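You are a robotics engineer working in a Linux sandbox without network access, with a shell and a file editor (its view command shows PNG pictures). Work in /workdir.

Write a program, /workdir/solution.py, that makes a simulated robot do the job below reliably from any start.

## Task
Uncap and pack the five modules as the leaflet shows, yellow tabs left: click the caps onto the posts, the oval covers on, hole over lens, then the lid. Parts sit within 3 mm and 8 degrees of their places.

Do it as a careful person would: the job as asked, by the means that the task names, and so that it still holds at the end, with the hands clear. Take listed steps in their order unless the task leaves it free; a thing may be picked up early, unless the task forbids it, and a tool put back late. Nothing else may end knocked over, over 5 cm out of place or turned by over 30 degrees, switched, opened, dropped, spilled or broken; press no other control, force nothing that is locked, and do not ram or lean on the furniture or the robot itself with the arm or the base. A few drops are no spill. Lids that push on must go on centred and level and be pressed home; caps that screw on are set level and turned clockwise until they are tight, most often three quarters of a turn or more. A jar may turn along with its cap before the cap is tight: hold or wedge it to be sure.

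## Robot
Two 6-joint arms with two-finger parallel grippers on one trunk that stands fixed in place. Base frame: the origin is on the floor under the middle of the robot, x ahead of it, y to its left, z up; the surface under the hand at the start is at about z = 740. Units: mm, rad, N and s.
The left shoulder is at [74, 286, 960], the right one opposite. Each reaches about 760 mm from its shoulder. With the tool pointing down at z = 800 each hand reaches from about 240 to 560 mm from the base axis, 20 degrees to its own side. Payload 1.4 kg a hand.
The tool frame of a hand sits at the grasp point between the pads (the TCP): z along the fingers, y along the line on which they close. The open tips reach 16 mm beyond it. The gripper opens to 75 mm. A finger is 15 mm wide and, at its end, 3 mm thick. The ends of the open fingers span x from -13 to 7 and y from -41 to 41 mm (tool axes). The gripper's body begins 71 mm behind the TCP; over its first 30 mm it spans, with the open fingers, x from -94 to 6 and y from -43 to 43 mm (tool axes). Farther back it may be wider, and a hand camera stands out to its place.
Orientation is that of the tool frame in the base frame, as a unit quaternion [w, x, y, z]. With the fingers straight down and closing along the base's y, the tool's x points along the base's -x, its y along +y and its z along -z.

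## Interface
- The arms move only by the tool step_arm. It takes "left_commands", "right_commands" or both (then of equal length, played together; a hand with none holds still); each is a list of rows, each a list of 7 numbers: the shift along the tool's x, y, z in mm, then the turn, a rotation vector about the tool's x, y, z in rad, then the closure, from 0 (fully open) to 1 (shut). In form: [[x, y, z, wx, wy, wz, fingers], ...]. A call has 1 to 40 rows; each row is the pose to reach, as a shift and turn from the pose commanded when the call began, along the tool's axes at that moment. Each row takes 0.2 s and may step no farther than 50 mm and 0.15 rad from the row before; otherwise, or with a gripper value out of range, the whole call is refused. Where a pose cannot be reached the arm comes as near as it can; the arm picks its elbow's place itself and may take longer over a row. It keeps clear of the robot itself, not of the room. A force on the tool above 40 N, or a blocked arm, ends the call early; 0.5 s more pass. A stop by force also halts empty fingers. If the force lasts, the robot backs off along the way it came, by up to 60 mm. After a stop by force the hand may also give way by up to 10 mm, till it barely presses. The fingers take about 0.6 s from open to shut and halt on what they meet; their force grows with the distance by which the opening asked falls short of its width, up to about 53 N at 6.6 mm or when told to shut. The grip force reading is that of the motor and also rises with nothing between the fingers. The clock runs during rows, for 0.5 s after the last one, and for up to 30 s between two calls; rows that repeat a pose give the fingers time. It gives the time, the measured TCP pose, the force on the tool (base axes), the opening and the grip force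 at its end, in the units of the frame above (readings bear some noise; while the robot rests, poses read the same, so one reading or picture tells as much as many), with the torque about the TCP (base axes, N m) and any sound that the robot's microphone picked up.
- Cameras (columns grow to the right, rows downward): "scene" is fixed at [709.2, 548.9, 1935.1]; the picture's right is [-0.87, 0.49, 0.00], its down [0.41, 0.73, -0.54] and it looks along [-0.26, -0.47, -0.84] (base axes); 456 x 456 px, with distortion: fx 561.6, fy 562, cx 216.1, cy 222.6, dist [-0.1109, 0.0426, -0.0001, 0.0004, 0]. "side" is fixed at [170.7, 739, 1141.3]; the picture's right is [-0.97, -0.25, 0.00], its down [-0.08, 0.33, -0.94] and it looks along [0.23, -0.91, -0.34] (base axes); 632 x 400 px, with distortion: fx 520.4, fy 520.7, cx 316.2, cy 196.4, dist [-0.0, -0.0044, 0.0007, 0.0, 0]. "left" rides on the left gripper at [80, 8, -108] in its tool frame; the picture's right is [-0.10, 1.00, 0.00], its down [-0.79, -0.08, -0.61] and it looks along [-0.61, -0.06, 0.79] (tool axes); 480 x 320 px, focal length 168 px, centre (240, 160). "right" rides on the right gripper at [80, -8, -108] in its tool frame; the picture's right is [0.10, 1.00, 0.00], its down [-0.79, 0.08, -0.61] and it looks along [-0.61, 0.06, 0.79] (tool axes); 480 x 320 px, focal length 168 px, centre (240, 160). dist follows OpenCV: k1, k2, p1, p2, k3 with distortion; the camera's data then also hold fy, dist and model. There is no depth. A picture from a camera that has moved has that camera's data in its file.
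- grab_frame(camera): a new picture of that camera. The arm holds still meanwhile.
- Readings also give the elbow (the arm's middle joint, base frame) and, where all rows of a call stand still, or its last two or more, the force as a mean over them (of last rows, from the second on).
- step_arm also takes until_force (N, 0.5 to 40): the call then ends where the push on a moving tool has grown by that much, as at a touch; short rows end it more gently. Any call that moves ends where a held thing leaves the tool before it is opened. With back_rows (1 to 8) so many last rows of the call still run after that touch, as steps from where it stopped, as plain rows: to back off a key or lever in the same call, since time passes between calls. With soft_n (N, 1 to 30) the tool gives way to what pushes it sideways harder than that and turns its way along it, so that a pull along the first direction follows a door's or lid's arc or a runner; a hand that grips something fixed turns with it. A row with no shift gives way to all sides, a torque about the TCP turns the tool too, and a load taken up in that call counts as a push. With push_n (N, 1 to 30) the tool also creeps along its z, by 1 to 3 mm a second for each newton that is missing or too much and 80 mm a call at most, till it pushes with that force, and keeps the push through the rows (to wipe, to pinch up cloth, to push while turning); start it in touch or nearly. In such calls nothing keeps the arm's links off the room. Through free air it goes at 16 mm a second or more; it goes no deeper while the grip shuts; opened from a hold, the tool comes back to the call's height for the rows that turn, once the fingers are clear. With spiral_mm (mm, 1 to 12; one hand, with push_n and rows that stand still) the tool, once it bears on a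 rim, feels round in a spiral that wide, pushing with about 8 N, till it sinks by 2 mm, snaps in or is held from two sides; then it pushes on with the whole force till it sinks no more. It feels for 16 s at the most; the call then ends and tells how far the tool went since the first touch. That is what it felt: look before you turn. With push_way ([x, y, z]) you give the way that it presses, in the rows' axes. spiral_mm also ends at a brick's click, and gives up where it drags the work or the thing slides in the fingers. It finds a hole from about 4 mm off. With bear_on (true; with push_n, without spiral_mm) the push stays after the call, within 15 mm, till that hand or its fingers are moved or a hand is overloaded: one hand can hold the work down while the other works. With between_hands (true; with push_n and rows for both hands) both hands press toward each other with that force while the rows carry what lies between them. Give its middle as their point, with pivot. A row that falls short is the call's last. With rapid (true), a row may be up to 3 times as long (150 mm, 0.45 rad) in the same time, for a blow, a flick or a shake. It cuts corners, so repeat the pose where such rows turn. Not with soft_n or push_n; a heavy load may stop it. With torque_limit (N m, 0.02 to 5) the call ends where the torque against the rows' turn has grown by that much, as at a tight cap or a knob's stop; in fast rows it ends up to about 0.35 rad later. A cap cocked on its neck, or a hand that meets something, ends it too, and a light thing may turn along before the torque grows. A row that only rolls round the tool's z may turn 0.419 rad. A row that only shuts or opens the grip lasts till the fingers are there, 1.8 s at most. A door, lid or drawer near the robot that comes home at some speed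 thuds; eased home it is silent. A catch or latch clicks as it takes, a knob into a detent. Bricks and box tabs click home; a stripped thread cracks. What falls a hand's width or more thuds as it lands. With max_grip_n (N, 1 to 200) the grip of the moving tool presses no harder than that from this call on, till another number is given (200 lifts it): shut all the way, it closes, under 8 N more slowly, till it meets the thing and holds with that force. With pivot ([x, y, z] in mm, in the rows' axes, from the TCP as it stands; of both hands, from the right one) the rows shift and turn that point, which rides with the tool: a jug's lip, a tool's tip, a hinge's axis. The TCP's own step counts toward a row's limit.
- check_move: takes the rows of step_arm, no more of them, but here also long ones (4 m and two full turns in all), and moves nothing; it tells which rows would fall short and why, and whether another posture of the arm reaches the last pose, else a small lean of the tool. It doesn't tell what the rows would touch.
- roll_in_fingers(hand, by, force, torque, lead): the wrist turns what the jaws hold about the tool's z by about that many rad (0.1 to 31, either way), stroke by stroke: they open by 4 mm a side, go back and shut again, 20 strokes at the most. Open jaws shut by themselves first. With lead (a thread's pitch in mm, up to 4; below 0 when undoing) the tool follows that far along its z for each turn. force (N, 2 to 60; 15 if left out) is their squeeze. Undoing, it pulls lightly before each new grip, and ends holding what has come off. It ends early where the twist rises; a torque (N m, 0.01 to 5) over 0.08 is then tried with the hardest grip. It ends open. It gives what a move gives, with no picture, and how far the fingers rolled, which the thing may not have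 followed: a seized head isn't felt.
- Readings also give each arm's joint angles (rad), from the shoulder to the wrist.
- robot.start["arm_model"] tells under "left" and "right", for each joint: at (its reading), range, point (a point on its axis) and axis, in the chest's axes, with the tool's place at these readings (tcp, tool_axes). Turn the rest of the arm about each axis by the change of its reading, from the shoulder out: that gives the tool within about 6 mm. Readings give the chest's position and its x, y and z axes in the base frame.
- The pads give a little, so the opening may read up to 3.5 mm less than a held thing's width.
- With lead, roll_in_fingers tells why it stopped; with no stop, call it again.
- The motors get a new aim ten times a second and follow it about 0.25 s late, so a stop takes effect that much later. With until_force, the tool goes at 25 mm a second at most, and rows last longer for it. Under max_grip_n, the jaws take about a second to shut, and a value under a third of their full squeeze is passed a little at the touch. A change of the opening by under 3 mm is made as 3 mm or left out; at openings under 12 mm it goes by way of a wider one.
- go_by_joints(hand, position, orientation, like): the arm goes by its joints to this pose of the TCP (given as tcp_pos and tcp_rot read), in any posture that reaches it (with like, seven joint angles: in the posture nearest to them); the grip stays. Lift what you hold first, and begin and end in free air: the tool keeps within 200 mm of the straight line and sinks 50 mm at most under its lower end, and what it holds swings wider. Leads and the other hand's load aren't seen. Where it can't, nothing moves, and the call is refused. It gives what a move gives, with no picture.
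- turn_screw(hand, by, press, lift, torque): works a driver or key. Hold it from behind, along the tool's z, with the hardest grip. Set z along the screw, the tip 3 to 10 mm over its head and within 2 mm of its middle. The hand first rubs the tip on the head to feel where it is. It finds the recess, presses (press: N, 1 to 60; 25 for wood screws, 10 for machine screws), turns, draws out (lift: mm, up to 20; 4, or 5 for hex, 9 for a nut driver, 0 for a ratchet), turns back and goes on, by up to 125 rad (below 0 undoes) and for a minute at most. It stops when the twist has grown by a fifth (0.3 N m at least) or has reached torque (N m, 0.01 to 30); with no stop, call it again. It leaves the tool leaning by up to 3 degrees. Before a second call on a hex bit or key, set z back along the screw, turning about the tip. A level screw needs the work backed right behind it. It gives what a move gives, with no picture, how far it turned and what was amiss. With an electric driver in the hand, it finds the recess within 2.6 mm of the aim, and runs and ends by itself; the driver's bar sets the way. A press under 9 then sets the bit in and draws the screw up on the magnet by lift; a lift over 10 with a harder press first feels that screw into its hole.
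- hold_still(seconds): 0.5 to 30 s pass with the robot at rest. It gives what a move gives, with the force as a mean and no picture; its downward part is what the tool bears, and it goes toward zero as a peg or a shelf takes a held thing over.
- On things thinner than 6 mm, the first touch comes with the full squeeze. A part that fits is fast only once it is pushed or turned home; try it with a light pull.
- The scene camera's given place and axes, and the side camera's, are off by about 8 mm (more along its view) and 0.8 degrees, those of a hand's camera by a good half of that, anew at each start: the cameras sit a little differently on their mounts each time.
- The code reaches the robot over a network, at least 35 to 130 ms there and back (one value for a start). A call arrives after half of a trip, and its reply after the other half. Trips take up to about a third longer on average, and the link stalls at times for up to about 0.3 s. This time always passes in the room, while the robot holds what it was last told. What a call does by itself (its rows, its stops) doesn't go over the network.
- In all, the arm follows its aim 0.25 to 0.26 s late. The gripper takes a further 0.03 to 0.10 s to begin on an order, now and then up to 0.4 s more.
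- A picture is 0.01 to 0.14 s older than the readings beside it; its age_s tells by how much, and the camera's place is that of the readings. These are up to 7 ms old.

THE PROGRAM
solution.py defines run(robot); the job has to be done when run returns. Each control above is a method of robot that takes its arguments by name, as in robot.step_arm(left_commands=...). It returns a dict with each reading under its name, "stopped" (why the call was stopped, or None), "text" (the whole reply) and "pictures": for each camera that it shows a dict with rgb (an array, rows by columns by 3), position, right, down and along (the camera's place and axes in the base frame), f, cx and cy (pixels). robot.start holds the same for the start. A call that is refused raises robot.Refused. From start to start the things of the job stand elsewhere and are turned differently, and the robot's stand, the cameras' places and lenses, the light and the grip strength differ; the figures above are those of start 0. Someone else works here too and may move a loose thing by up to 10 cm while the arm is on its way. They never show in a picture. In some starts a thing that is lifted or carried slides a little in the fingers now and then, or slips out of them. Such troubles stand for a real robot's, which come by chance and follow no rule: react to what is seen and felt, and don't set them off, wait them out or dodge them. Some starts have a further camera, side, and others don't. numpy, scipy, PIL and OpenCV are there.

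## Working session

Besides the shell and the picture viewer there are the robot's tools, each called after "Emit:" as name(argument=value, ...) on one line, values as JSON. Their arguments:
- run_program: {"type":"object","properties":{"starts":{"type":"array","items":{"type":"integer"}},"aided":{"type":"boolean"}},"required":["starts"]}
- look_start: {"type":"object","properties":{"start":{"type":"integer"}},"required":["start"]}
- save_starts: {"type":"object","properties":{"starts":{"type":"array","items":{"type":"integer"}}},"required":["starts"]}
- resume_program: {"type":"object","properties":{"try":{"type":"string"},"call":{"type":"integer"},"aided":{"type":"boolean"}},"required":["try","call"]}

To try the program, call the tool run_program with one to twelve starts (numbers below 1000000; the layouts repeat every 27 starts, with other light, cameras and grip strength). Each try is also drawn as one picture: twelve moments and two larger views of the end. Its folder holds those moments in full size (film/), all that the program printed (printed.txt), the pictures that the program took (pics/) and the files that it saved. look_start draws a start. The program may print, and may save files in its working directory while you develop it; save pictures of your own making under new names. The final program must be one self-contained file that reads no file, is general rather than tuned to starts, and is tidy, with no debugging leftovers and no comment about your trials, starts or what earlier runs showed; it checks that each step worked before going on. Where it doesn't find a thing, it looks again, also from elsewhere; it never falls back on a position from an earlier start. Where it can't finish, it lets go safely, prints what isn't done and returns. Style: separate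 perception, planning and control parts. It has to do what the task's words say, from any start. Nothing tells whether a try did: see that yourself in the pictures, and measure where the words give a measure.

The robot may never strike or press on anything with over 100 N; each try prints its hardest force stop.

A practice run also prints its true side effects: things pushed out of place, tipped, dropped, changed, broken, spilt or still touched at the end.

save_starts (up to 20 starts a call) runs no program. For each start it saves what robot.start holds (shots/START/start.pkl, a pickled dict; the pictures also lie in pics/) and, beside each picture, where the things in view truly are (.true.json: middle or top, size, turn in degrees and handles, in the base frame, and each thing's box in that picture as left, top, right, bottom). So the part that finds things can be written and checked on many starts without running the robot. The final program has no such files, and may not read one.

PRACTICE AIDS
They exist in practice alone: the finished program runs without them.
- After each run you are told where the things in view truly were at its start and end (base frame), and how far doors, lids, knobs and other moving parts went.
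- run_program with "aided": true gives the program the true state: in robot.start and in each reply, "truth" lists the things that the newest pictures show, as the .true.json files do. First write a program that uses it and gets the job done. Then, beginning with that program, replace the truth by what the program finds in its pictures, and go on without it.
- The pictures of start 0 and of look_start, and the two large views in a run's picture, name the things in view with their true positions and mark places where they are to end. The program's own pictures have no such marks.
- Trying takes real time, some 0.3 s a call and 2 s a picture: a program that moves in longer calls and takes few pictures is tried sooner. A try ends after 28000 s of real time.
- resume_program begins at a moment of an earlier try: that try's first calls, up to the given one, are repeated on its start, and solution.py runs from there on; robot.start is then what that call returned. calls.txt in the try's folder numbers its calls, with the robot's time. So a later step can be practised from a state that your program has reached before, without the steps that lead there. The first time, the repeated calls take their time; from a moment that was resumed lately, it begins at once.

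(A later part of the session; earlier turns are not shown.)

```bash
cd /workdir && cat src/d_scene.py
```

```text
# ======================================================================================
# Perception: what is where
# ======================================================================================

LOOSE = np.array([5.0, 5.0, 2.0, 0.008, 0.008, 0.2])       # the doubt about a thing that lies somewhere
SEATED = np.array([1.5, 1.5, 1.5, 0.02, 0.02, 0.1])        # and about one that was just put in its place
SMALL_KINDS = (CAPPED, MODULE, COVER, OVERTURNED_COVER, CAP)
BENCH = ((150.0, -600.0), (780.0, 580.0))


class Thing:
    """A part of the job, with its pose and the covariance of that pose."""

    def __init__(self, kind, frame):
        self.kind, self.pose, self.seat = kind, frame, None
        self.tab = 0.0
        self.doubt(LOOSE)

    def doubt(self, spread):
        self.covariance = np.diag(np.square(spread)) if np.ndim(spread) == 1 else spread
        self.seen_from = None

    @property
    def place(self):
        return self.pose[:3, 3]

    @property
    def level(self):
        return flat_pose(*self.place, yaw_of(self.pose))

    @property
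    def hull(self):
        return apply(self.pose, self.kind.shape.corners)

    @property
    def block(self):
        return Block(self.pose, *self.kind.size[:2], self.kind.height, self.kind.size[2])

    def refine(self, shot, reach=0.0, turns=(0.0,), shape=None, enough=0.6):
        """Take in one more shot; false if the thing does not show where it should."""
        shape = shape or self.kind.shape
        start = self.pose
        if reach:
            start = search_near([shot], shape, start, reach, turns, limit=0.1 if self.kind is LID else 0.4)[1]
        expected = self.pose @ flat_pose(0, 0, 0, yaw_of(inverse(self.pose) @ start))
        spin = np.kron(np.eye(2), expected[:3, :3].T @ self.pose[:3, :3])
        drift = 0.3 + 0.008 * np.linalg.norm(shot.eye - self.seen_from) if self.seen_from is not None else 0.0
        covariance = spin @ self.covariance @ spin.T + np.diag(np.square([drift, drift, drift, 1e-3, 1e-3, 4e-3]))
        fit = fit_shape(shot, shape, start, covariance, expected, (3, 2, 1.5), 2.5 if self.kind is LID else 5.0)
        if fit.share < enough or fit.matched < 12:
            return False
        if not self.kind.period:
            fit.pose = fit.pose @ flat_pose(0, 0, 0, -yaw_of(inverse(expected) @ fit.pose))
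        self.pose, self.seen_from = fit.pose, shot.eye
        self.covariance = np.linalg.inv(np.linalg.inv(covariance) + fit.information)
        return True

    def find_tab(self, shot):
        """Turn a module's pose round if its tab shows on the other side."""
        self.tab += tab_evidence(shot, self.pose)
        if self.tab < 0:
            self.pose, self.tab = self.pose @ flat_pose(0, 0, 0, np.pi), -self.tab
            spin = np.diag([-1, -1, 1, -1, -1, 1])
            self.covariance = spin @ self.covariance @ spin


class Scene:
    """The fixtures and the things on the bench."""

    def __init__(self, plate):
        self.plate, self.things, self.trays = plate, [], []
        self.leaflet = None

    def loose(self, *kinds):
        return [thing for thing in self.things if thing.kind in kinds and thing.seat is None]

    def seated(self, kind, seat=0):
        return next((thing for thing in self.things if thing.kind is kind and thing.seat == seat), None)

    # ---- obstacles

    def floors(self):
        """The level surfaces above the table on which a thing may stand."""
        return ([Block(frame, *half, TRAY_FLOOR) for frame, half in self.trays]
                + [Block(self.plate @ pose([-41.25, 0, 0]), 68, 119, PLATE_TOP)])

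    def floor_at(self, place):
        point = np.r_[place[:2], TABLE_Z + 1]
        for blister in self.loose(BLISTER):
            if blister.block.distance(point) < 0:
                return blister.place[2] + POCKET_FLOOR
        return TABLE_Z + max([2 * block.half[2] for block in self.floors() if block.distance(point) < 0], default=0)

    def blocks(self, without=()):
        """What stands above the floors."""
        blocks = [thing.block for thing in self.things if thing not in without]
        blocks += [Block(self.plate @ frame, 12.6, 12.6, POST_HEIGHT, 12.6) for frame in POSTS]
        for side in (-1, 1):
            blocks.append(Block(self.plate @ pose([-75, side * 80.5, PLATE_TOP]), 22.5, 9.5, 5))
            blocks.append(Block(self.plate @ pose([-41.25, side * 131, 0]), 13, 13, 7))
            for frame, (half_x, half_y) in self.trays:
                wall = TRAY_RIM / 2
                blocks.append(Block(frame @ pose([side * (half_x - wall), 0, 0]), wall, half_y, TRAY_HEIGHT))
                blocks.append(Block(frame @ pose([0, side * (half_y - wall), 0]), half_x, wall, TRAY_HEIGHT))
        leaflet, half = (self.leaflet, LEAFLET_HALF) if self.leaflet is not None else (self.plate @ pose([70, 0, 0]), 330)
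        blocks.append(Block(leaflet @ LEAFLET_FACE @ pose([0, 0, -12]), LEAFLET_SLANT / 2 + 6, half + 6, 18))
        blocks.append(Block(leaflet @ pose([90, 0, 0]), 88, half + 3, 4))
        return blocks

    # ---- what a camera should see

    def landmark(self):
        """The plate with what is fixed on it, as one shape, and the bodies that may hide it."""
        parts = [PLATE_RIM] + [Placed(POST, frame) for k, frame in enumerate(POSTS) if not self.seated(CAP, k)]
        parts += [Placed(Shape(Solid([CAP_BODY[0] + CAP_ON_POST * UP, CAP_BODY[1] + CAP_ON_POST * UP,
                                      stack(circle(12.62, 1.6), [(0, 0)])[0]], 30, BLUE),
                               Placed(CAP_DISC, pose(CAP_ON_POST * UP))), frame)
                  for k, frame in enumerate(POSTS) if self.seated(CAP, k)]
        blister = self.seated(BLISTER)
        if blister:
            rims = [rim for k, rim in enumerate(POCKET_RIMS) if not self.seated(MODULE, k)]
            parts.append(Placed(Shape(FLANGE, *rims), inverse(self.plate) @ blister.pose))
        else:
            parts.append(BRACKETS)
        hulls = [self.cover_of(thing) for thing in self.things
                 if thing.seat is None or thing.kind not in (CAP, BLISTER)]
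        return Shape(*parts), hulls

    def cover_of(self, thing):
        half_x, half_y, _ = thing.kind.size
        if thing.kind.long:
            return apply(thing.pose, box_corners((-half_x, -half_y, 0), (half_x, half_y, thing.kind.height)))
        return thing.hull

    def clutter(self, thing):
        """The small bodies that could hide this thing or be mistaken for its outline."""
        hulls = [other.hull for other in self.things if not other.kind.long and other is not thing]
        hulls += [apply(self.plate @ frame, POST.corners) for frame in POSTS]
        return [hull for hull in hulls if thing.kind.long or np.hypot(*(hull.mean(0) - thing.place)[:2]) > 10]

    def fixtures(self):
        hulls = [apply(self.plate, PLATE_RIM.corners)] + [apply(self.plate @ frame, POST.corners) for frame in POSTS]
        return hulls + ([apply(self.leaflet, LEAFLET.corners)] if self.leaflet is not None else [])

    # ---- finding things

    def find_leaflet(self, shots):
        steps = grid(np.arange(50, 260, 6.0), span(180, 12), [0], [0], [0], span(24 * DEG, 2 * DEG))
        frames = self.plate @ step_pose(steps)
        scores = sum(contrast(shot, LEAFLET, frames, blur=3.0, limit=0.2) for shot in shots) / len(shots)
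        if scores.max() > 0.03:
            self.leaflet = search_near(shots, LEAFLET, frames[scores.argmax()], 12, span(2 * DEG, DEG), 2.0, limit=0.2)[1]

    def find_trays(self, shots):
        self.trays, ground = [], Map(*BENCH, TABLE_Z + TRAY_HEIGHT)
        for half in TRAY_SIZES:
            known = [apply(frame, box_corners((-x, -y, 0), (x, y, TRAY_HEIGHT))) for frame, (x, y) in self.trays]
            score, frame = ground.match([shot.masked(self.fixtures() + known, 4) for shot in shots], half, RED, 0.05)
            if score > 0.25:
                rim = Rim(rounded_box(*half, 0, 8.0), 0, TRAY_HEIGHT, RED, BRIGHT)
                self.trays.append((search_near(shots, rim, frame, 5, span(1.5 * DEG, 0.5 * DEG))[1], half))

    def find_long(self, shots, kind):
        """Look for the blister or the lid anew."""
        self.things = [thing for thing in self.things if thing.kind is not kind]
        hulls = self.fixtures() + [self.cover_of(thing) for thing in self.things]
        hulls += [apply(frame, box_corners((-x, -y, 0), (x, y, TRAY_HEIGHT))) for frame, (x, y) in self.trays]
        shots = [shot.masked(hulls, 1) for shot in shots]
        ground = Map((90, BENCH[0][1]), (640, 250), TABLE_Z + kind.height)
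        score, frame = ground.match(shots, kind.size[:2], GREY, 0.15 if kind is BLISTER else 0.008)
        if score > 0.15:
            self.things.append(Thing(kind, frame))

    def find_small(self, shots, kinds=SMALL_KINDS, within=None):
        """Look for modules, caps and covers anew, everywhere or within a block."""
        stale = [thing for thing in self.loose(*SMALL_KINDS) if within is None or within.distance(thing.place) < 0]
        self.things = [thing for thing in self.things if thing not in stale]
        ground = Map(*BENCH, TABLE_Z + 14)
        hulls = [apply(self.leaflet, LEAFLET.corners)] if self.leaflet is not None else []
        tried = []
        for shot in shots[::-1]:
            for spot in ground.dark_spots(shot.masked(hulls + [apply(self.plate, BARE_PLATE.corners)])):
                known = [thing.place for thing in self.things if not thing.kind.long]
                if (within is None or within.distance(spot) < 0) and not any(
                        np.hypot(*(spot - other)[:2]) < gap for others, gap in ((known, 19), (tried, 5)) for other in others):
                    tried.append(spot)
                    thing = self.identify([shot.masked(hulls) for shot in shots], spot, kinds)
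                    if thing and all(np.hypot(*(thing.place - other)[:2]) > 15 for other in known):
                        self.things.append(thing)

    def identify(self, shots, spot, kinds):
        """The small thing that shows best near the spot, or None."""
        frame = flat_pose(*spot[:2], self.floor_at(spot))
        shots = sorted((shot for shot in shots if shot.share_seen(CAPPED.shape, frame) > 0.9),
                       key=lambda shot: np.linalg.norm(shot.eye - spot))[:3]
        found = []
        for kind in kinds:
            turns = np.arange(0, kind.period or 1e-3, 30 * DEG) if kind is not MODULE else np.arange(0, np.pi, 30 * DEG)
            fits = []
            for shot in shots:
                start = search_near([shot], kind.shape, frame, 12, turns, 1.5, blur=0.8)[1]
                start[2, 3] = self.floor_at(start[:3, 3])
                fit = fit_shape(shot, kind.shape, start, [3, 3, 1, 1e-3, 1e-3, 0.3], reaches=(2, 1.5))
                fits.append((contrast(shot, kind.shape, fit.pose[None], blur=0.6, limit=0.6)[0] * fit.share, fit))
            if fits:
                found.append((np.mean([score for score, _ in fits]), kind, max(fits, key=lambda pair: pair[0])[1]))
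        score, kind, fit = max(found, key=lambda entry: entry[0], default=(0, None, None))
        self.note = [(round(s, 2), k.name) for s, k, _ in found]
        return Thing(kind, fit.pose) if score > 0.2 and fit.share > 0.75 else None
```

```bash
cd /workdir && cat src/e_plan.py; sed -n 125,155p src/a_geometry.py
```

```text
# ======================================================================================
# Planning: grasps, places and ways
# ======================================================================================

SAFE_Z = TABLE_Z + 50.0         # only the leaflet and the robot reach higher than this
ROBOT_BODY = [Block(pose([0, 0, 600]), 163, 700, 255)] + [Block(pose([60, y, 850]), 70, 70, 210, 70) for y in (-300, 300)]
TABLE = Block(pose([0, 0, TABLE_Z - 200]), 2000, 2000, 200)
FINGER_SECTIONS = [(16, -7, 2.0), (10, -12, 3.4), (2, -18, 4.6), (-8, -26, 6.2), (-18, -35, 9), (-30, -45, 14),
                   (-45, -58, 20), (-66, -94, 23)]       # z, x of the slanted edge, thickness
FINGER_POINTS = np.array([(x, side * y, z, side) for z, edge, thickness in FINGER_SECTIONS for side in (-1, 1)
                          for x in np.linspace(edge, 6.6, 3) for y in (0, thickness)])
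BODY_POINTS = np.vstack([grid([-94, -44, 6], [-55, 0, 55], [-75, -110]), grid([-85, -5], [-40, 40], [-160, -210]),
                         box_corners((72, -22, -134), (104, 22, -102))])
HAND_POINTS = np.vstack([FINGER_POINTS, np.column_stack([BODY_POINTS, np.zeros(len(BODY_POINTS))])])
TIP_CORNER = np.array([7.0, 0.0, 16.0])
FLIP = pose(axes=rotation([np.pi, 0, 0]))


class Trouble(Exception):
    """A step did not go as planned."""


def hand_points(tools, width):
    local = HAND_POINTS[:, :3] + np.multiply.outer(np.asarray(width, float) / 2, HAND_POINTS[:, 3])[..., None] * [0, 1, 0]
    return local @ np.swapaxes(tools[..., :3, :3], -1, -2) + tools[..., None, :3, 3]


def hand_blocks(arm):
    """The hand, and the wrist behind it, as obstacles for the other arm."""
    return [Block(arm.tool @ pose([-12, 0, -20]), 19, arm.width / 2 + 8, 36),
            Block(arm.tool @ pose([-44, 0, -250]), 52, 55, 230), Block(arm.tool @ pose([55, 0, -136]), 50, 22, 36)]


def top_grasp(yaw, lean, low, along=0.0):
    """The tool's pose in the frame of a thing that it takes from above, tips down to the height low."""
    axes = tool_axes(yaw, lean)
    behind = 7.0 * (1 - lean / (45 * DEG))
    return pose(np.array([along - behind * np.cos(yaw), -behind * np.sin(yaw), low]) - axes @ TIP_CORNER, axes)


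def under_grasp(yaw, lean, height):
    """The tool's pose in the frame of a thing that it takes from below, the middle of its tips at this height."""
    return pose([0, 0, height]) @ FLIP @ pose(axes=tool_axes(yaw, lean)) @ pose([0, 0, -14])


class Grasps:
    """Ways to hold a thing: the tool's poses in its frame, the openings before and after, and costs."""

    def __init__(self, grips, widths, gaps, costs):
        self.grips, self.widths, self.gaps, self.costs = grips, widths, gaps, costs

    def __getitem__(self, index):
        return Grasps(self.grips[index], self.widths[index], self.gaps[index], self.costs[index])

    @property
    def openings(self):
        return self.widths + 2 * self.gaps

    @classmethod
    def of(cls, kind):
        leans = np.arange(0, kind.steepest, 7.5 * DEG)
        yaws, offsets = ([0, np.pi], span(50, 12.5)) if kind.long else (np.arange(24) * 15 * DEG, [0])
        yaw, lean, along, gap = grid(yaws, leans, offsets, [6.0, 3.5]).T
        grips = np.array([top_grasp(y, l, kind.low, a) for y, l, a in zip(yaw, lean, along)])
        askew = (kind.waist[0] != kind.waist[1]) * (0.4 * np.abs(np.sin(yaw)) + 0.4 * np.abs(np.sin(2 * yaw)))
        costs = 1.5 * (lean / (45 * DEG)) ** 2 + (along / 50) ** 2 + askew + 0.5 * (gap < 6)
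        return cls(grips, kind.width(grips), gap, costs)

    @classmethod
    def held(cls, arm):
        grip = inverse(arm.load_pose)[None]
        return cls(grip, arm.load.kind.width(grip), np.array([3.5]), np.zeros(1))

    @classmethod
    def facing(cls, kind, held):
        """Grasps from the far side of a thing that is held with this grip, the fingers crossed."""
        closing = np.arctan2(held[1, 1], held[0, 1])
        if held[2, 2] < 0:
            grips = [under_grasp(turn - closing, lean, 5.0) for turn, lean in grid([0, np.pi], [-30 * DEG, -20 * DEG])]
        else:
            grips = [top_grasp(turn + closing, lean, kind.low + 2) for turn, lean in grid([0, np.pi], [0, 15 * DEG])]
        return cls(np.array(grips), kind.width(np.array(grips)), np.full(4, 10.0), np.zeros(4))


class Carry:
    """A plan to carry a thing: the arm, its grasp, and the pose in which the thing is set down."""

    def __init__(self, cost=np.inf, arm=None, grasp=None, goal=None, final=False):
        self.cost, self.arm, self.grasp, self.goal, self.final = cost, arm, grasp, goal, final


def equal_poses(kind, frame):
    """The poses in which a thing is as good as in this one."""
    return frame @ pose(axes=rotation(np.arange(0, TURN - 0.01, kind.period or 15 * DEG)[:, None] * UP))


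class Planner:
    def __init__(self, scene, arms):
        self.scene, self.arms = scene, arms

    def other(self, arm):
        return self.arms[arm is self.arms[0]]

    # ---- costs

    @staticmethod
    def strain(arm, tools):
        """Zero for a pose that is easy to reach, infinite for one that is not within reach."""
        q, short = arm.rough_joints(tools)
        margin = arm.chain.margin(q)
        return np.where((short > 0) | (margin < 0.08), np.inf, 4 * np.maximum(0.4 - margin, 0))

    @staticmethod
    def gaps(tools, width, blocks):
        """For each block and each pose, the distance between the hand and that block."""
        points = hand_points(tools, width)
        gaps = np.full((len(blocks), len(tools)), 99.0)
        for k, block in enumerate(blocks):
            near = block.distance(tools[:, :3, 3]) < 250
            gaps[k, near] = block.distance(points[near]).min(-1)
        return gaps

    def crowding(self, tools, width, thing, floor):
        """The cost of the hand's nearness to anything but the thing and the floor that it stands on."""
        higher = [block for block in self.scene.floors() if TABLE_Z + 2 * block.half[2] > floor + 3]
        gaps = self.gaps(tools, width, self.scene.blocks([thing]) + higher + ROBOT_BODY)
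        body = apply(tools, BODY_POINTS)
        headroom = np.min([block.distance(body).min(-1) for block in self.scene.blocks([thing]) + [TABLE]], axis=0)
        cost = (np.maximum(1 - gaps / 5, 0) ** 2).sum(0) * 2.5 + np.maximum(1 - headroom / 20, 0) ** 2 * 3
        return np.where((gaps.min(0) < -2) | (headroom < 2), np.inf, cost)

    def take_costs(self, arm, thing, grasps):
        tools = thing.level @ grasps.grips
        costs = grasps.costs + np.maximum(self.strain(arm, tools), self.strain(arm, raised(tools, 45)))
        fair = np.isfinite(costs)
        costs[fair] += self.crowding(tools[fair], grasps.openings[fair], thing, thing.place[2])
        return costs

    def put_costs(self, arm, thing, grasps, goals):
        """For each grasp, the cost of setting the thing down in the best of the goals, and that goal."""
        tools = goals @ grasps.grips[:, None]
        costs = np.maximum(self.strain(arm, tools), self.strain(arm, raised(tools, 45)))
        beyond = costs > np.sort(costs, axis=1)[:, [min(len(goals) - 1, 7)]]
        fair = np.isfinite(costs) & ~beyond
        widths = np.broadcast_to(grasps.widths[:, None] + 7, costs.shape)
        costs[beyond] = np.inf
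        costs[fair] += self.crowding(tools[fair], widths[fair], thing, goals[0, 2, 3])
        return costs.min(1), goals[costs.argmin(1)]

    # ---- carrying

    def free_spots(self, thing):
        """Poses on the table or in a tray with room all round."""
        half_x, half_y, _ = thing.kind.size
        yaws = np.arange(0, thing.kind.period or 0.01, 15 * DEG) if thing.kind.long else [0]
        spots = step_pose(grid(np.arange(255, 540, 20.0), span(400, 20), [TABLE_Z + 9], [0], [0], yaws))
        outline = apply(spots, stack(rounded_box(half_x, half_y, 0, 8.0), [(0, 0)])[0])
        room = np.min([block.distance(outline * [1, 1, 0] + [0, 0, z]).min(-1) for z in (TABLE_Z + 3, TABLE_Z + 10)
                       for block in self.scene.blocks([thing]) + self.scene.floors()[-1:]], axis=0)
        spots = spots[(room > 16) & (outline[..., 0].min(-1) > 235)]
        spots[:, 2, 3] = [self.scene.floor_at(place) for place in spots[:, :3, 3]]
        return spots, 0.5 * np.maximum(1 - room[(room > 16) & (outline[..., 0].min(-1) > 235)] / 32, 0)

    def takings(self, thing):
        """The arms that can take the thing, or the one that has it, with their grasps and costs."""
        for arm in self.arms:
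            if arm.load is thing:
                return [(arm, Grasps.held(arm), np.zeros(1))]
        grasps = Grasps.of(thing.kind)
        options = [(arm, self.take_costs(arm, thing, grasps)) for arm in self.arms if arm.load is None]
        return [(arm, grasps[np.isfinite(costs)], costs[np.isfinite(costs)]) for arm, costs in options if np.isfinite(costs).any()]

    def lift(self, thing):
        """The easiest way to pick the thing up."""
        return min((Carry(costs.min(), arm, grasps[costs.argmin()]) for arm, grasps, costs in self.takings(thing)),
                   key=lambda plan: plan.cost, default=Carry())

    def direct(self, thing, seat, takings):
        best = Carry()
        for arm, grasps, costs in takings:
            more, goals = self.put_costs(arm, thing, grasps, equal_poses(thing.kind, seat))
            k = (costs + more).argmin()
            if costs[k] + more[k] < best.cost:
                best = Carry(costs[k] + more[k], arm, grasps[k], goals[k], True)
        return best

    def relay(self, thing, seat, takings):
        """Set the thing down on a free spot, from where it is easy to bring to its seat."""
        spots, narrow = self.free_spots(thing)
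        chosen = np.argsort(narrow + np.linalg.norm(spots[:, :3, 3] - seat[:3, 3], axis=1) / 400)[:60]
        turns = np.array([0, np.pi]) if thing.kind.long else np.arange(0, TURN, 20 * DEG)
        frames = (spots[chosen, None] @ pose(axes=rotation(turns[:, None] * UP))).reshape(-1, 4, 4)
        grasps, onward = Grasps.of(thing.kind), np.full(len(frames), 12.0)
        grasps = grasps[grasps.gaps > 5]
        for arm in self.arms:
            costs = grasps.costs + self.put_costs(arm, thing, grasps, equal_poses(thing.kind, seat))[0]
            good = np.argsort(costs)[:24]
            onward = np.minimum(onward, (costs[good] + self.strain(arm, frames[:, None] @ grasps.grips[good])).min(1))
        onward += np.repeat(narrow[chosen] + np.arange(len(chosen)) / 200, len(turns))
        best = Carry()
        for arm, grasps, costs in takings:
            good = np.argsort(costs)[:24]
            total = onward[:, None] + costs[good] + self.strain(arm, frames[:, None] @ grasps.grips[good])
            spot, k = np.unravel_index(np.argsort(total, axis=None)[:200], total.shape)
            total = total[spot, k] + self.crowding(frames[spot] @ grasps.grips[good[k]], grasps.widths[good[k]] + 7, thing, TABLE_Z)
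            n = total.argmin()
            if total[n] < best.cost:
                best = Carry(total[n], arm, grasps[good[k[n]]], frames[spot[n]])
        return best

    def carry(self, thing, seat):
        """The next leg of the thing's way to its seat."""
        takings = self.takings(thing)
        plan = self.direct(thing, seat, takings)
        if plan.cost > 4.0:
            detour = self.relay(thing, seat, takings)
            plan = detour if detour.cost + 2.5 < plan.cost else plan
        return plan

    def meeting(self, holder, takes):
        """Where in the air the other hand can best take the holder's load: its pose and which grip."""
        taker, upright = self.other(holder), inverse(holder.load_pose)[2, 2] < 0
        toward = holder.chain.mirror * (1 if upright else -1)
        x, bearing, tilt, spin = grid([340, 380], span(40 * DEG, 10 * DEG), np.arange(55, 100, 7.5) * DEG,
                                      np.arange(0, TURN, 10 * DEG)).T
        axes = rotation(np.outer(bearing, UP)) @ rotation(np.outer(-toward * tilt, [1, 0, 0])) @ rotation(np.outer(spin, UP))
        frames = pose(np.column_stack([x, 0 * x, 870 + 0 * x]), axes)
        held = self.strain(holder, frames @ inverse(holder.load_pose))
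        frames, held = frames[np.isfinite(held)], held[np.isfinite(held)]
        back = pose([0, 0, -60 if upright else 60])
        total = held[:, None] + takes.costs + np.maximum(self.strain(taker, frames[:, None] @ takes.grips),
                                                         self.strain(taker, frames[:, None] @ back @ takes.grips))
        place, k = np.unravel_index(np.argsort(total, axis=None)[:200], total.shape)
        total, blocks = total[place, k], self.scene.blocks([holder.load]) + [TABLE] + ROBOT_BODY
        for tools in (frames[place] @ inverse(holder.load_pose), frames[place] @ takes.grips[k], frames[place] @ back @ takes.grips[k]):
            total += 4 * np.maximum(1 - self.gaps(tools, 45.0, blocks).min(0) / 30, 0) ** 2
        if not len(total) or total.min() > 8:
            raise Trouble("the hands find no place to meet")
        return frames[place[total.argmin()]], takes[k[total.argmin()]]

    # ---- looking

    def view(self, arm, target, distance, turn=0.0, lean=0.0, off=16 * DEG):
        """A tool pose from which the camera sees the target, as near to the wishes as may be, or None."""
        turns, leans = grid(span(90 * DEG, 15 * DEG), np.arange(-20, 51, 5) * DEG).T
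        bearing = np.arctan2(*(target - arm.chain.base)[1::-1])
        tilt = rotation(np.outer(leans, [np.sin(bearing), -np.cos(bearing), 0]))
        axes = tilt @ rotation(np.outer(bearing + turns, UP)) @ FINGERS_DOWN
        tools = pose(target - distance * axes @ [-np.sin(off), 0, np.cos(off)] - axes @ arm.mount[:3, 3], axes)
        costs = self.strain(arm, tools) + np.abs(turns - turn) + 2 * np.abs(leans - lean)
        blocks = self.scene.blocks([arm.load]) + ROBOT_BODY + hand_blocks(self.other(arm))
        costs[(self.gaps(tools, arm.width, blocks).min(0) < 20) | (hand_points(tools, arm.width)[..., 2].min(-1) < SAFE_Z - 10)] = np.inf
        return tools[costs.argmin()] if np.isfinite(costs.min()) else None

    def side_view(self, arm, tool):
        """A pose above and beside a grasp, for a first close look at the thing."""
        tools = raised(tool, 60) @ pose(np.outer([35, -35, 0], [0, 1, 0]))
        gaps = self.gaps(tools, 60.0, self.scene.blocks(self.scene.things) + ROBOT_BODY).min(0)
        return tools[(self.strain(arm, tools) + np.maximum(15 - gaps, 0) + [0, 0, 2]).argmin()]

    # ---- ways

    def lowest(self, arm, tools):
        points = hand_points(tools, arm.width)[..., 2].min(-1)
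        return points if arm.load is None else np.minimum(points, apply(tools @ arm.load_pose, arm.load.kind.shape.corners)[..., 2].min(-1) - 8)

    def aloft(self, arm, tools):
        return shifted(tools, np.maximum(SAFE_Z - self.lowest(arm, tools), 0)[..., None] * UP)

    def route(self, arm, goal):
        """Postures that take the hand up, across and down to the goal, clear of everything."""
        here, there = self.aloft(arm, arm.tool), self.aloft(arm, goal)
        first, last = arm.joints_for(here)[0], arm.joints_for(there)[0]
        blocks = self.scene.blocks(self.scene.things) + ROBOT_BODY + hand_blocks(self.other(arm))
        enough = min(15.0, self.gaps(np.array([here, there]), arm.width, blocks).min() - 1)
        detours = [[]] + [[arm.joints_for(arm.station(bearing, radius, height))[0] * [1, 1, 1, 1, 1, 0] + share * np.eye(6)[5]
                           for bearing, share in stops]
                          for radius, height in ((330, 860), (280, 950))
                          for stops in ([((first[0] + last[0]) / 2, (first[5] + last[5]) / 2)], [(first[0], first[5])],
                                        [(last[0], last[5])], [(first[0], first[5]), (last[0], last[5])])]
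        best, widest = None, -np.inf
        for stops in detours:
            knots = [first, *stops, last]
            path = np.vstack([np.linspace(a, b, int(np.abs(b - a).max() / 0.09) + 2)[1:] for a, b in zip(knots[:-1], knots[1:])])
            tools = arm.tool_at(path, 0.0)
            sagging = self.lowest(arm, tools) < SAFE_Z - 1
            tools = self.aloft(arm, tools)
            path[sagging] = arm.joints_for(tools[sagging])[0] if sagging.any() else path[sagging]
            gap = self.gaps(tools, arm.width, blocks).min()
            if gap > widest:
                best, widest = path, gap
            if gap >= enough:
                break
        ends = [arm.joints_for(between(a, b, np.linspace(0, 1, int(abs(b[2, 3] - a[2, 3]) / 20) + 2)[1:]))[0]
                for a, b in ((arm.tool, here), (there, goal))]
        return np.vstack([ends[0], best, ends[1]])
        self.points = apply(chest, np.array(model["point"])[self.JOINTS])
        axes = np.array(model["axis"])[self.JOINTS] @ chest[:3, :3].T
        self.axes = axes / np.linalg.norm(axes, axis=1, keepdims=True)
        self.tool = chest @ pose(model["tcp"], nearest_rotation(np.transpose(model["tool_axes"])))
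        self.base = self.points[0]
        self.mirror = 1 if side == "left" else -1

    def frames(self, q):
        """The tool's pose, and the joints' points and axes."""
        turns = rotation((np.asarray(q, float) - self.home)[..., None] * self.axes)
        links = pose(self.points - (turns @ self.points[..., None])[..., 0], turns)
        moved, points, axes = links[..., 0, :, :], [], []
        for j in range(6):
            if j:
                moved = moved @ links[..., j, :, :]
            points.append(moved[..., :3, :3] @ self.points[j] + moved[..., :3, 3])
            axes.append(moved[..., :3, :3] @ self.axes[j])
        return moved @ self.tool, np.stack(points, -2), np.stack(axes, -2)

    def forward(self, q):
        return self.frames(q)[0]

    def jacobian(self, q):
        tool, points, axes = self.frames(q)
        sweep = np.cross(axes, tool[..., None, :3, 3] - points)
        return tool, np.swapaxes(np.concatenate([sweep, axes], -1), -1, -2)

    def posture(self, goal):
        """Joint angles for the goal in closed form, and by how much the arm is too short."""
        wrist = apply(goal, [self.WRIST])[..., 0, :] - self.base
        azimuth = np.arctan2(wrist[..., 1], wrist[..., 0])
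```

```bash
cd /workdir && cat src/f_arm.py
```

```text
# ======================================================================================
# Control: the arms, their calibration and their friction
# ======================================================================================

class Calibration:
    """A Kalman filter for the plate's pose and for what parts an arm's readings from the truth."""

    OFFSET, SAG, PLAY, FLANGE, DRIFT, BASE = (slice(6 * k, 6 * k + 6) for k in range(6))
    MEAN = 1e-3 * np.array([[0, 0, 0, 0, 0, 0], [0, 7, 3, 25, 45, 0], [3.2, 1.6, 0.4, 1.4, 1.7, 1.4],
                            [0, 0, 500, 0, -2, -1], [0, 0, 0, 0, 0, 0], [0, 0, 0, 0, -14, 0]]).ravel()
    SPREAD = 1e-3 * np.array([[12, 20, 20, 70, 60, 60], [0.1, 4, 3, 8, 14, 0.1], [0.6, 0.5, 0.3, 0.3, 0.4, 0.3],
                              [500, 400, 600, 3, 3, 3], [0.8, 0.8, 1.0, 1.7, 1.7, 1.2], [4e3, 4e3, 3e3, 2, 3, 0.1]]).ravel()
    OUTLIER = 14.0

    def __init__(self):
        self.state = np.r_[np.zeros(3), self.MEAN, self.MEAN]
        self.covariance = np.diag(np.r_[30, 30, 0.03, self.SPREAD, self.SPREAD] ** 2)

    def part(self, side):
        first = 3 + len(self.MEAN) * (side == "right")
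        return slice(first, first + len(self.MEAN))

    def plate(self, state=None):
        state = self.state if state is None else state
        zero = np.zeros(state.shape[:-1])
        return pose(np.stack([state[..., 0], state[..., 1], zero + TABLE_Z], -1),
                    rotation(np.stack([zero, zero, state[..., 2]], -1)))

    def set_plate(self, frame):
        self.state[:3] = frame[0, 3], frame[1, 3], yaw_of(frame)

    def fix_plate(self):
        """Take the plate's pose as exact from now on."""
        self.covariance = self.covariance - self.covariance[:, :3] @ np.linalg.solve(self.covariance[:3, :3], self.covariance[:3])
        self.covariance[:3], self.covariance[:, :3] = 0.0, 0.0

    def forget_drift(self, side, distance):
        """What was learnt of one spot fades as the hand leaves it."""
        keep = np.exp(-distance / 120.0)
        index = np.arange(len(self.state))[self.part(side)][self.DRIFT]
        self.state[index] *= keep
        self.covariance[index] *= keep
        self.covariance[:, index] *= keep
        self.covariance[index, index] += (1 - keep ** 2) * self.SPREAD[self.DRIFT] ** 2

    def update(self, predict, seen, information):
        """Take in a relative pose that was seen; predict gives that pose for an array of states."""
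        noise = np.linalg.inv(information + np.diag([1e-4] * 3 + [1.0] * 3))
        noise += np.diag([0.08, 0.08, 0.08, 4e-4, 4e-4, 4e-4]) ** 2
        steps = np.sqrt(np.abs(np.diag(self.covariance))) * 1e-2 + 1e-7
        state = self.state
        for _ in range(3):
            errors = pose_step(inverse(seen) @ predict(np.vstack([state, state + np.diag(steps)])))
            jacobian = ((errors[1:] - errors[0]) / steps[:, None]).T
            surprise = errors[0] + jacobian @ (self.state - state)
            doubt = np.linalg.inv(jacobian @ self.covariance @ jacobian.T + noise)
            gain = self.covariance @ jacobian.T @ doubt
            state = self.state - gain @ surprise
        distance = np.sqrt(surprise @ doubt @ surprise)
        if distance < self.OUTLIER:
            self.state = state
            self.covariance = self.covariance - gain @ jacobian @ self.covariance
            self.covariance = (self.covariance + self.covariance.T) / 2
        return distance


class Link:
    """The calls to the robot, with the newest readings."""

    def __init__(self, robot):
        self.robot, self.reading, self.arms = robot, robot.start, []

    def call(self, name, **arguments):
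        reply = getattr(self.robot, name)(**arguments)
        if "left_tcp_pos" in reply:
            self.reading = reply
            for arm in self.arms:
                arm.read(reply)
        return reply

    def picture(self, camera):
        return self.call("grab_frame", camera=camera)["pictures"][camera]


class Arm:
    """One arm, moved by true poses of its tool: it makes up for friction, play and offsets."""

    OPEN = 75.0
    MIDDLE = np.array([0.0, 0.45, 1.6, 1.09, np.pi / 2, 0.0])
    STIFFNESS = np.array([80e3, 80e3, 80e3, 10e3, 10e3, 10e3])      # N mm per rad

    def __init__(self, link, side, calibration):
        self.link, self.side, self.calibration = link, side, calibration
        self.chain = Chain(link.reading, side)
        self.q, self.slack = self.chain.home.copy(), np.zeros(6)
        self.lag = {1: np.array([8, 25, 13, 20, 17, 14]) * 1e-3, -1: np.array([8, 33, 18, 20, 17, 14]) * 1e-3}
        self.closure, self.mount = 0.0, None
        self.load, self.load_pose = None, None
        self.read(link.reading)
        self.aim_q = self.q.copy()
        link.arms.append(self)

    # ---- where the arm is

    def read(self, reply):
        w, x, y, z = reply[self.side + "_tcp_rot"]
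        self.read_pose = pose(reply[self.side + "_tcp_pos"], Rotation.from_quat([x, y, z, w]).as_matrix())
        q = np.array(reply[self.side + "_joint angles"])[Chain.JOINTS]
        tool, jacobian = self.chain.jacobian(q)
        shift = jacobian[:3]
        q = q + shift.T @ np.linalg.solve(shift @ shift.T + 4e4 * np.eye(3), self.read_pose[:3, 3] - tool[:3, 3])
        self.take_up_slack(q)
        self.width = reply[self.side + "_gripper_width"]
        self.force = np.array(reply[self.side + "_force"])

    def take_up_slack(self, q):
        play = np.maximum(self.parameters()[Calibration.PLAY], 2e-4)
        self.slack = np.clip(self.slack + (q - self.q) / play, -1, 1)
        self.q = q

    def parameters(self, state=None):
        return (self.calibration.state if state is None else state)[..., self.calibration.part(self.side)]

    def joint_error(self, q, slack, parameters):
        tool, points, axes = self.chain.frames(q)
        lever = apply(tool, np.array([[-44.0, 0.0, -130.0]])) - points
        load = -np.cross(axes, lever)[..., 2] / 300
        return (parameters[..., Calibration.OFFSET] + parameters[..., Calibration.DRIFT]
                + parameters[..., Calibration.SAG] * load - parameters[..., Calibration.PLAY] * slack)

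    def tool_at(self, q, slack, state=None):
        parameters = self.parameters(state)
        tool = self.chain.forward(q + self.joint_error(q, slack, parameters))
        return self.footing(parameters) @ tool @ step_pose(parameters[..., Calibration.FLANGE])

    def footing(self, parameters):
        """How the arm's foot has to stand, given that the TCP reads nearly true in the middle posture."""
        true = self.chain.forward(self.MIDDLE + self.joint_error(self.MIDDLE, 0.0, parameters))
        return pose(self.chain.forward(self.MIDDLE)[:3, 3]) @ step_pose(parameters[..., Calibration.BASE]) @ pose(-true[..., :3, 3])

    @property
    def tool(self):
        return self.tool_at(self.q, self.slack)

    def joints_for(self, goal):
        """The readings at which the tool truly is at the goal, without play, and the miss."""
        parameters = self.parameters()
        goal = inverse(self.footing(parameters)) @ goal @ inverse(step_pose(parameters[Calibration.FLANGE]))
        q, miss = self.chain.solve(goal)
        return q - self.joint_error(q, 0.0, parameters), miss

    def rough_joints(self, goals):
        parameters = self.parameters()
        q, short = self.chain.posture(inverse(self.footing(parameters)) @ goals)
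        return q - parameters[Calibration.OFFSET], short

    def station(self, first_joint, radius, height):
        """A tool pose with the fingers down, straight ahead of the first joint at this angle."""
        bearing = -self.chain.mirror * first_joint
        return pose([*(self.chain.base[:2] + radius * np.array([np.cos(bearing), np.sin(bearing)])), height], tool_axes(bearing))

    def force_lead(self, force, point):
        """How far the joints' commands have to be ahead to push with this force at this point."""
        tool, points, axes = self.chain.frames(self.q)
        return np.cross(axes, apply(tool @ inverse(self.tool), point) - points) @ force / self.STIFFNESS

    def hulls(self):
        """Convex bodies that hold the whole arm."""
        hand = gripper_hulls(self.width) + [box_corners((-90, -45, -215), (5, 45, -100)), box_corners((0, -22, -134), (104, 22, -102))]
        joints, cube = self.chain.frames(self.q)[1], box_corners((-45,) * 3, (45,) * 3)
        return [apply(self.tool, hull) for hull in hand] + [np.vstack([a + cube, b + cube]) for a, b in zip(joints[:4], joints[1:5])]

    def look(self):
        shot = Shot(self.link.picture(self.side), self.tool @ self.mount)
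        return shot.masked([apply(self.tool, hull) for hull in gripper_hulls(self.width)])

    def learn_from_plate(self, shot, fit):
        def predict(states):
            return inverse(self.tool_at(self.q, self.slack, states) @ self.mount) @ self.calibration.plate(states)

        distance = self.calibration.update(predict, inverse(shot.camera) @ fit.pose, fit.information)
        shot.camera = self.tool @ self.mount
        return distance

    # ---- moving

    def rows(self, aims):
        steps = pose_step(inverse(self.chain.forward(self.aim_q)) @ self.chain.forward(aims))
        return [[*map(float, step), float(self.closure)] for step in steps]

    def send(self, aims, **options):
        """Command these joint angles, a row each."""
        aims = np.clip(np.atleast_2d(aims), self.chain.low + 0.002, self.chain.high - 0.002)
        before = self.tool
        for first in range(0, len(aims), 16):
            part = aims[first:first + 16] if len(aims) - first > 22 else aims[first:]
            reply = self.link.call("step_arm", **{self.side + "_commands": self.rows(part)}, **options)
            self.aim_q = part[-1]
            if reply["stopped"] or len(part) != 16:
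                break
        self.calibration.forget_drift(self.side, np.linalg.norm((self.tool - before)[:3] @ [100, 0, 0, 1]))
        return reply

    def go_by_joints(self, q):
        frame = self.chain.forward(q)
        x, y, z, w = Rotation.from_matrix(frame[:3, :3]).as_quat()
        self.link.call("go_by_joints", hand=self.side, position=frame[:3, 3].tolist(), orientation=[w, x, y, z])
        self.aim_q = np.array(q, float)

    def lead(self, direction):
        """How far the command has to be ahead of each joint to move it."""
        return np.where(direction > 0, self.lag[1], -self.lag[-1]) * np.abs(direction)

    def follow(self, path, rest=2, **options):
        """Move through postures given without play, leading each joint by its friction."""
        play = self.parameters()[Calibration.PLAY]
        here, ahead, slack, aims = self.q - play * self.slack, self.aim_q - self.q, self.slack, []
        for q in path:
            moving = np.abs(q - here) > 0.0012
            direction = np.sign(q - here) * moving
            here, slack = np.where(moving, q, here), np.where(moving, direction, slack)
            ahead = np.where(moving, self.lead(direction), np.clip(ahead, -0.7 * self.lag[-1], 0.7 * self.lag[1]))
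            aims.append(here + play * slack + ahead)
        reply = self.send(self.spaced(aims + aims[-1:] * rest), **options)
        self.slack = np.where(np.abs(path - path[-1]).max(0) > 0.02, slack, self.slack)
        return reply

    def spaced(self, aims):
        """The same way with rows added where a step would be too long."""
        result, last = [], self.aim_q
        for aim in aims:
            step = pose_step(inverse(self.chain.forward(last)) @ self.chain.forward(aim))
            count = int(max(np.linalg.norm(step[:3]) / 44, np.linalg.norm(step[3:]) / 0.135, np.abs(aim - last).max() / 0.135)) + 1
            result += [last + (aim - last) * (k + 1) / count for k in range(count)]
            last = aim
        return np.array(result)

    def move(self, goal, speed=150.0, rest=2, **options):
        """Take the tool along a straight line, easing in at the end."""
        step = pose_step(inverse(self.tool) @ goal)
        seconds = max(np.linalg.norm(step[:3]) / speed, np.linalg.norm(step[3:]) / 0.5)
        count = int(np.ceil(1.3 * seconds / 0.2))
        share = 1 - (1 - np.arange(1, count + 1) / count) ** 1.4
        frames = between(self.tool, goal, share)
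        return self.follow(self.joints_for(frames)[0], rest, **options)

    def swing(self, q, rest=2):
        """Go to a posture along a straight line in joint space."""
        count = int(np.abs(q - self.q).max() / 0.1) + 1
        return self.follow(self.q + (q - self.q) * (np.arange(1, count + 1) / count)[:, None], rest)

    def settle(self, goal, tolerance=0.4, tries=6):
        """Nudge the joints until the tool is at the goal; gives the distance that is left."""
        subsets = grid(*[[0, 1]] * 6)
        weight = np.array([1, 1, 0.7, 30, 30, 30])
        for _ in range(tries):
            tool = self.tool
            error = weight * np.r_[goal[:3, 3] - tool[:3, 3], rotation_vector(goal[:3, :3] @ tool[:3, :3].T)]
            if np.linalg.norm(error) < tolerance:
                break
            columns = (weight[:, None] * self.chain.jacobian(self.q)[1]) * subsets[:, None, :]
            rows = np.swapaxes(columns, 1, 2)
            changes = np.linalg.solve(rows @ columns + 25.0 * np.eye(6), (rows @ error)[..., None])
            left = ((columns @ changes)[..., 0] - error) ** 2
            jitter = (columns * 0.0016) ** 2
            cost = left.sum(1) + jitter.sum((1, 2))
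            change = changes[1 + cost[1:].argmin(), :, 0]
            self.nudge(change)
        return np.linalg.norm((goal - self.tool)[:3, 3])

    def nudge(self, change):
        direction = np.sign(change)
        play = self.parameters()[Calibration.PLAY]
        before, ahead = self.q, self.aim_q - self.q
        travel = change + play * (direction - self.slack) * (direction != 0)
        lead = np.where(direction != 0, direction * np.maximum(direction * ahead, np.abs(self.lead(direction))),
                        np.clip(ahead, -0.7 * self.lag[-1], 0.7 * self.lag[1]))
        self.send([before + travel + lead] * 2)
        moved = (self.q - before) * direction > 0.001
        for sense in (1, -1):
            self.lag[sense] += 0.3 * (moved & (direction == sense)) * (sense * (self.aim_q - self.q) - self.lag[sense])

    def set_width(self, width, **options):
        self.closure = float(np.clip(1 - width / self.OPEN, 0, 1))
        return self.send([self.aim_q] * 2, **options)
```

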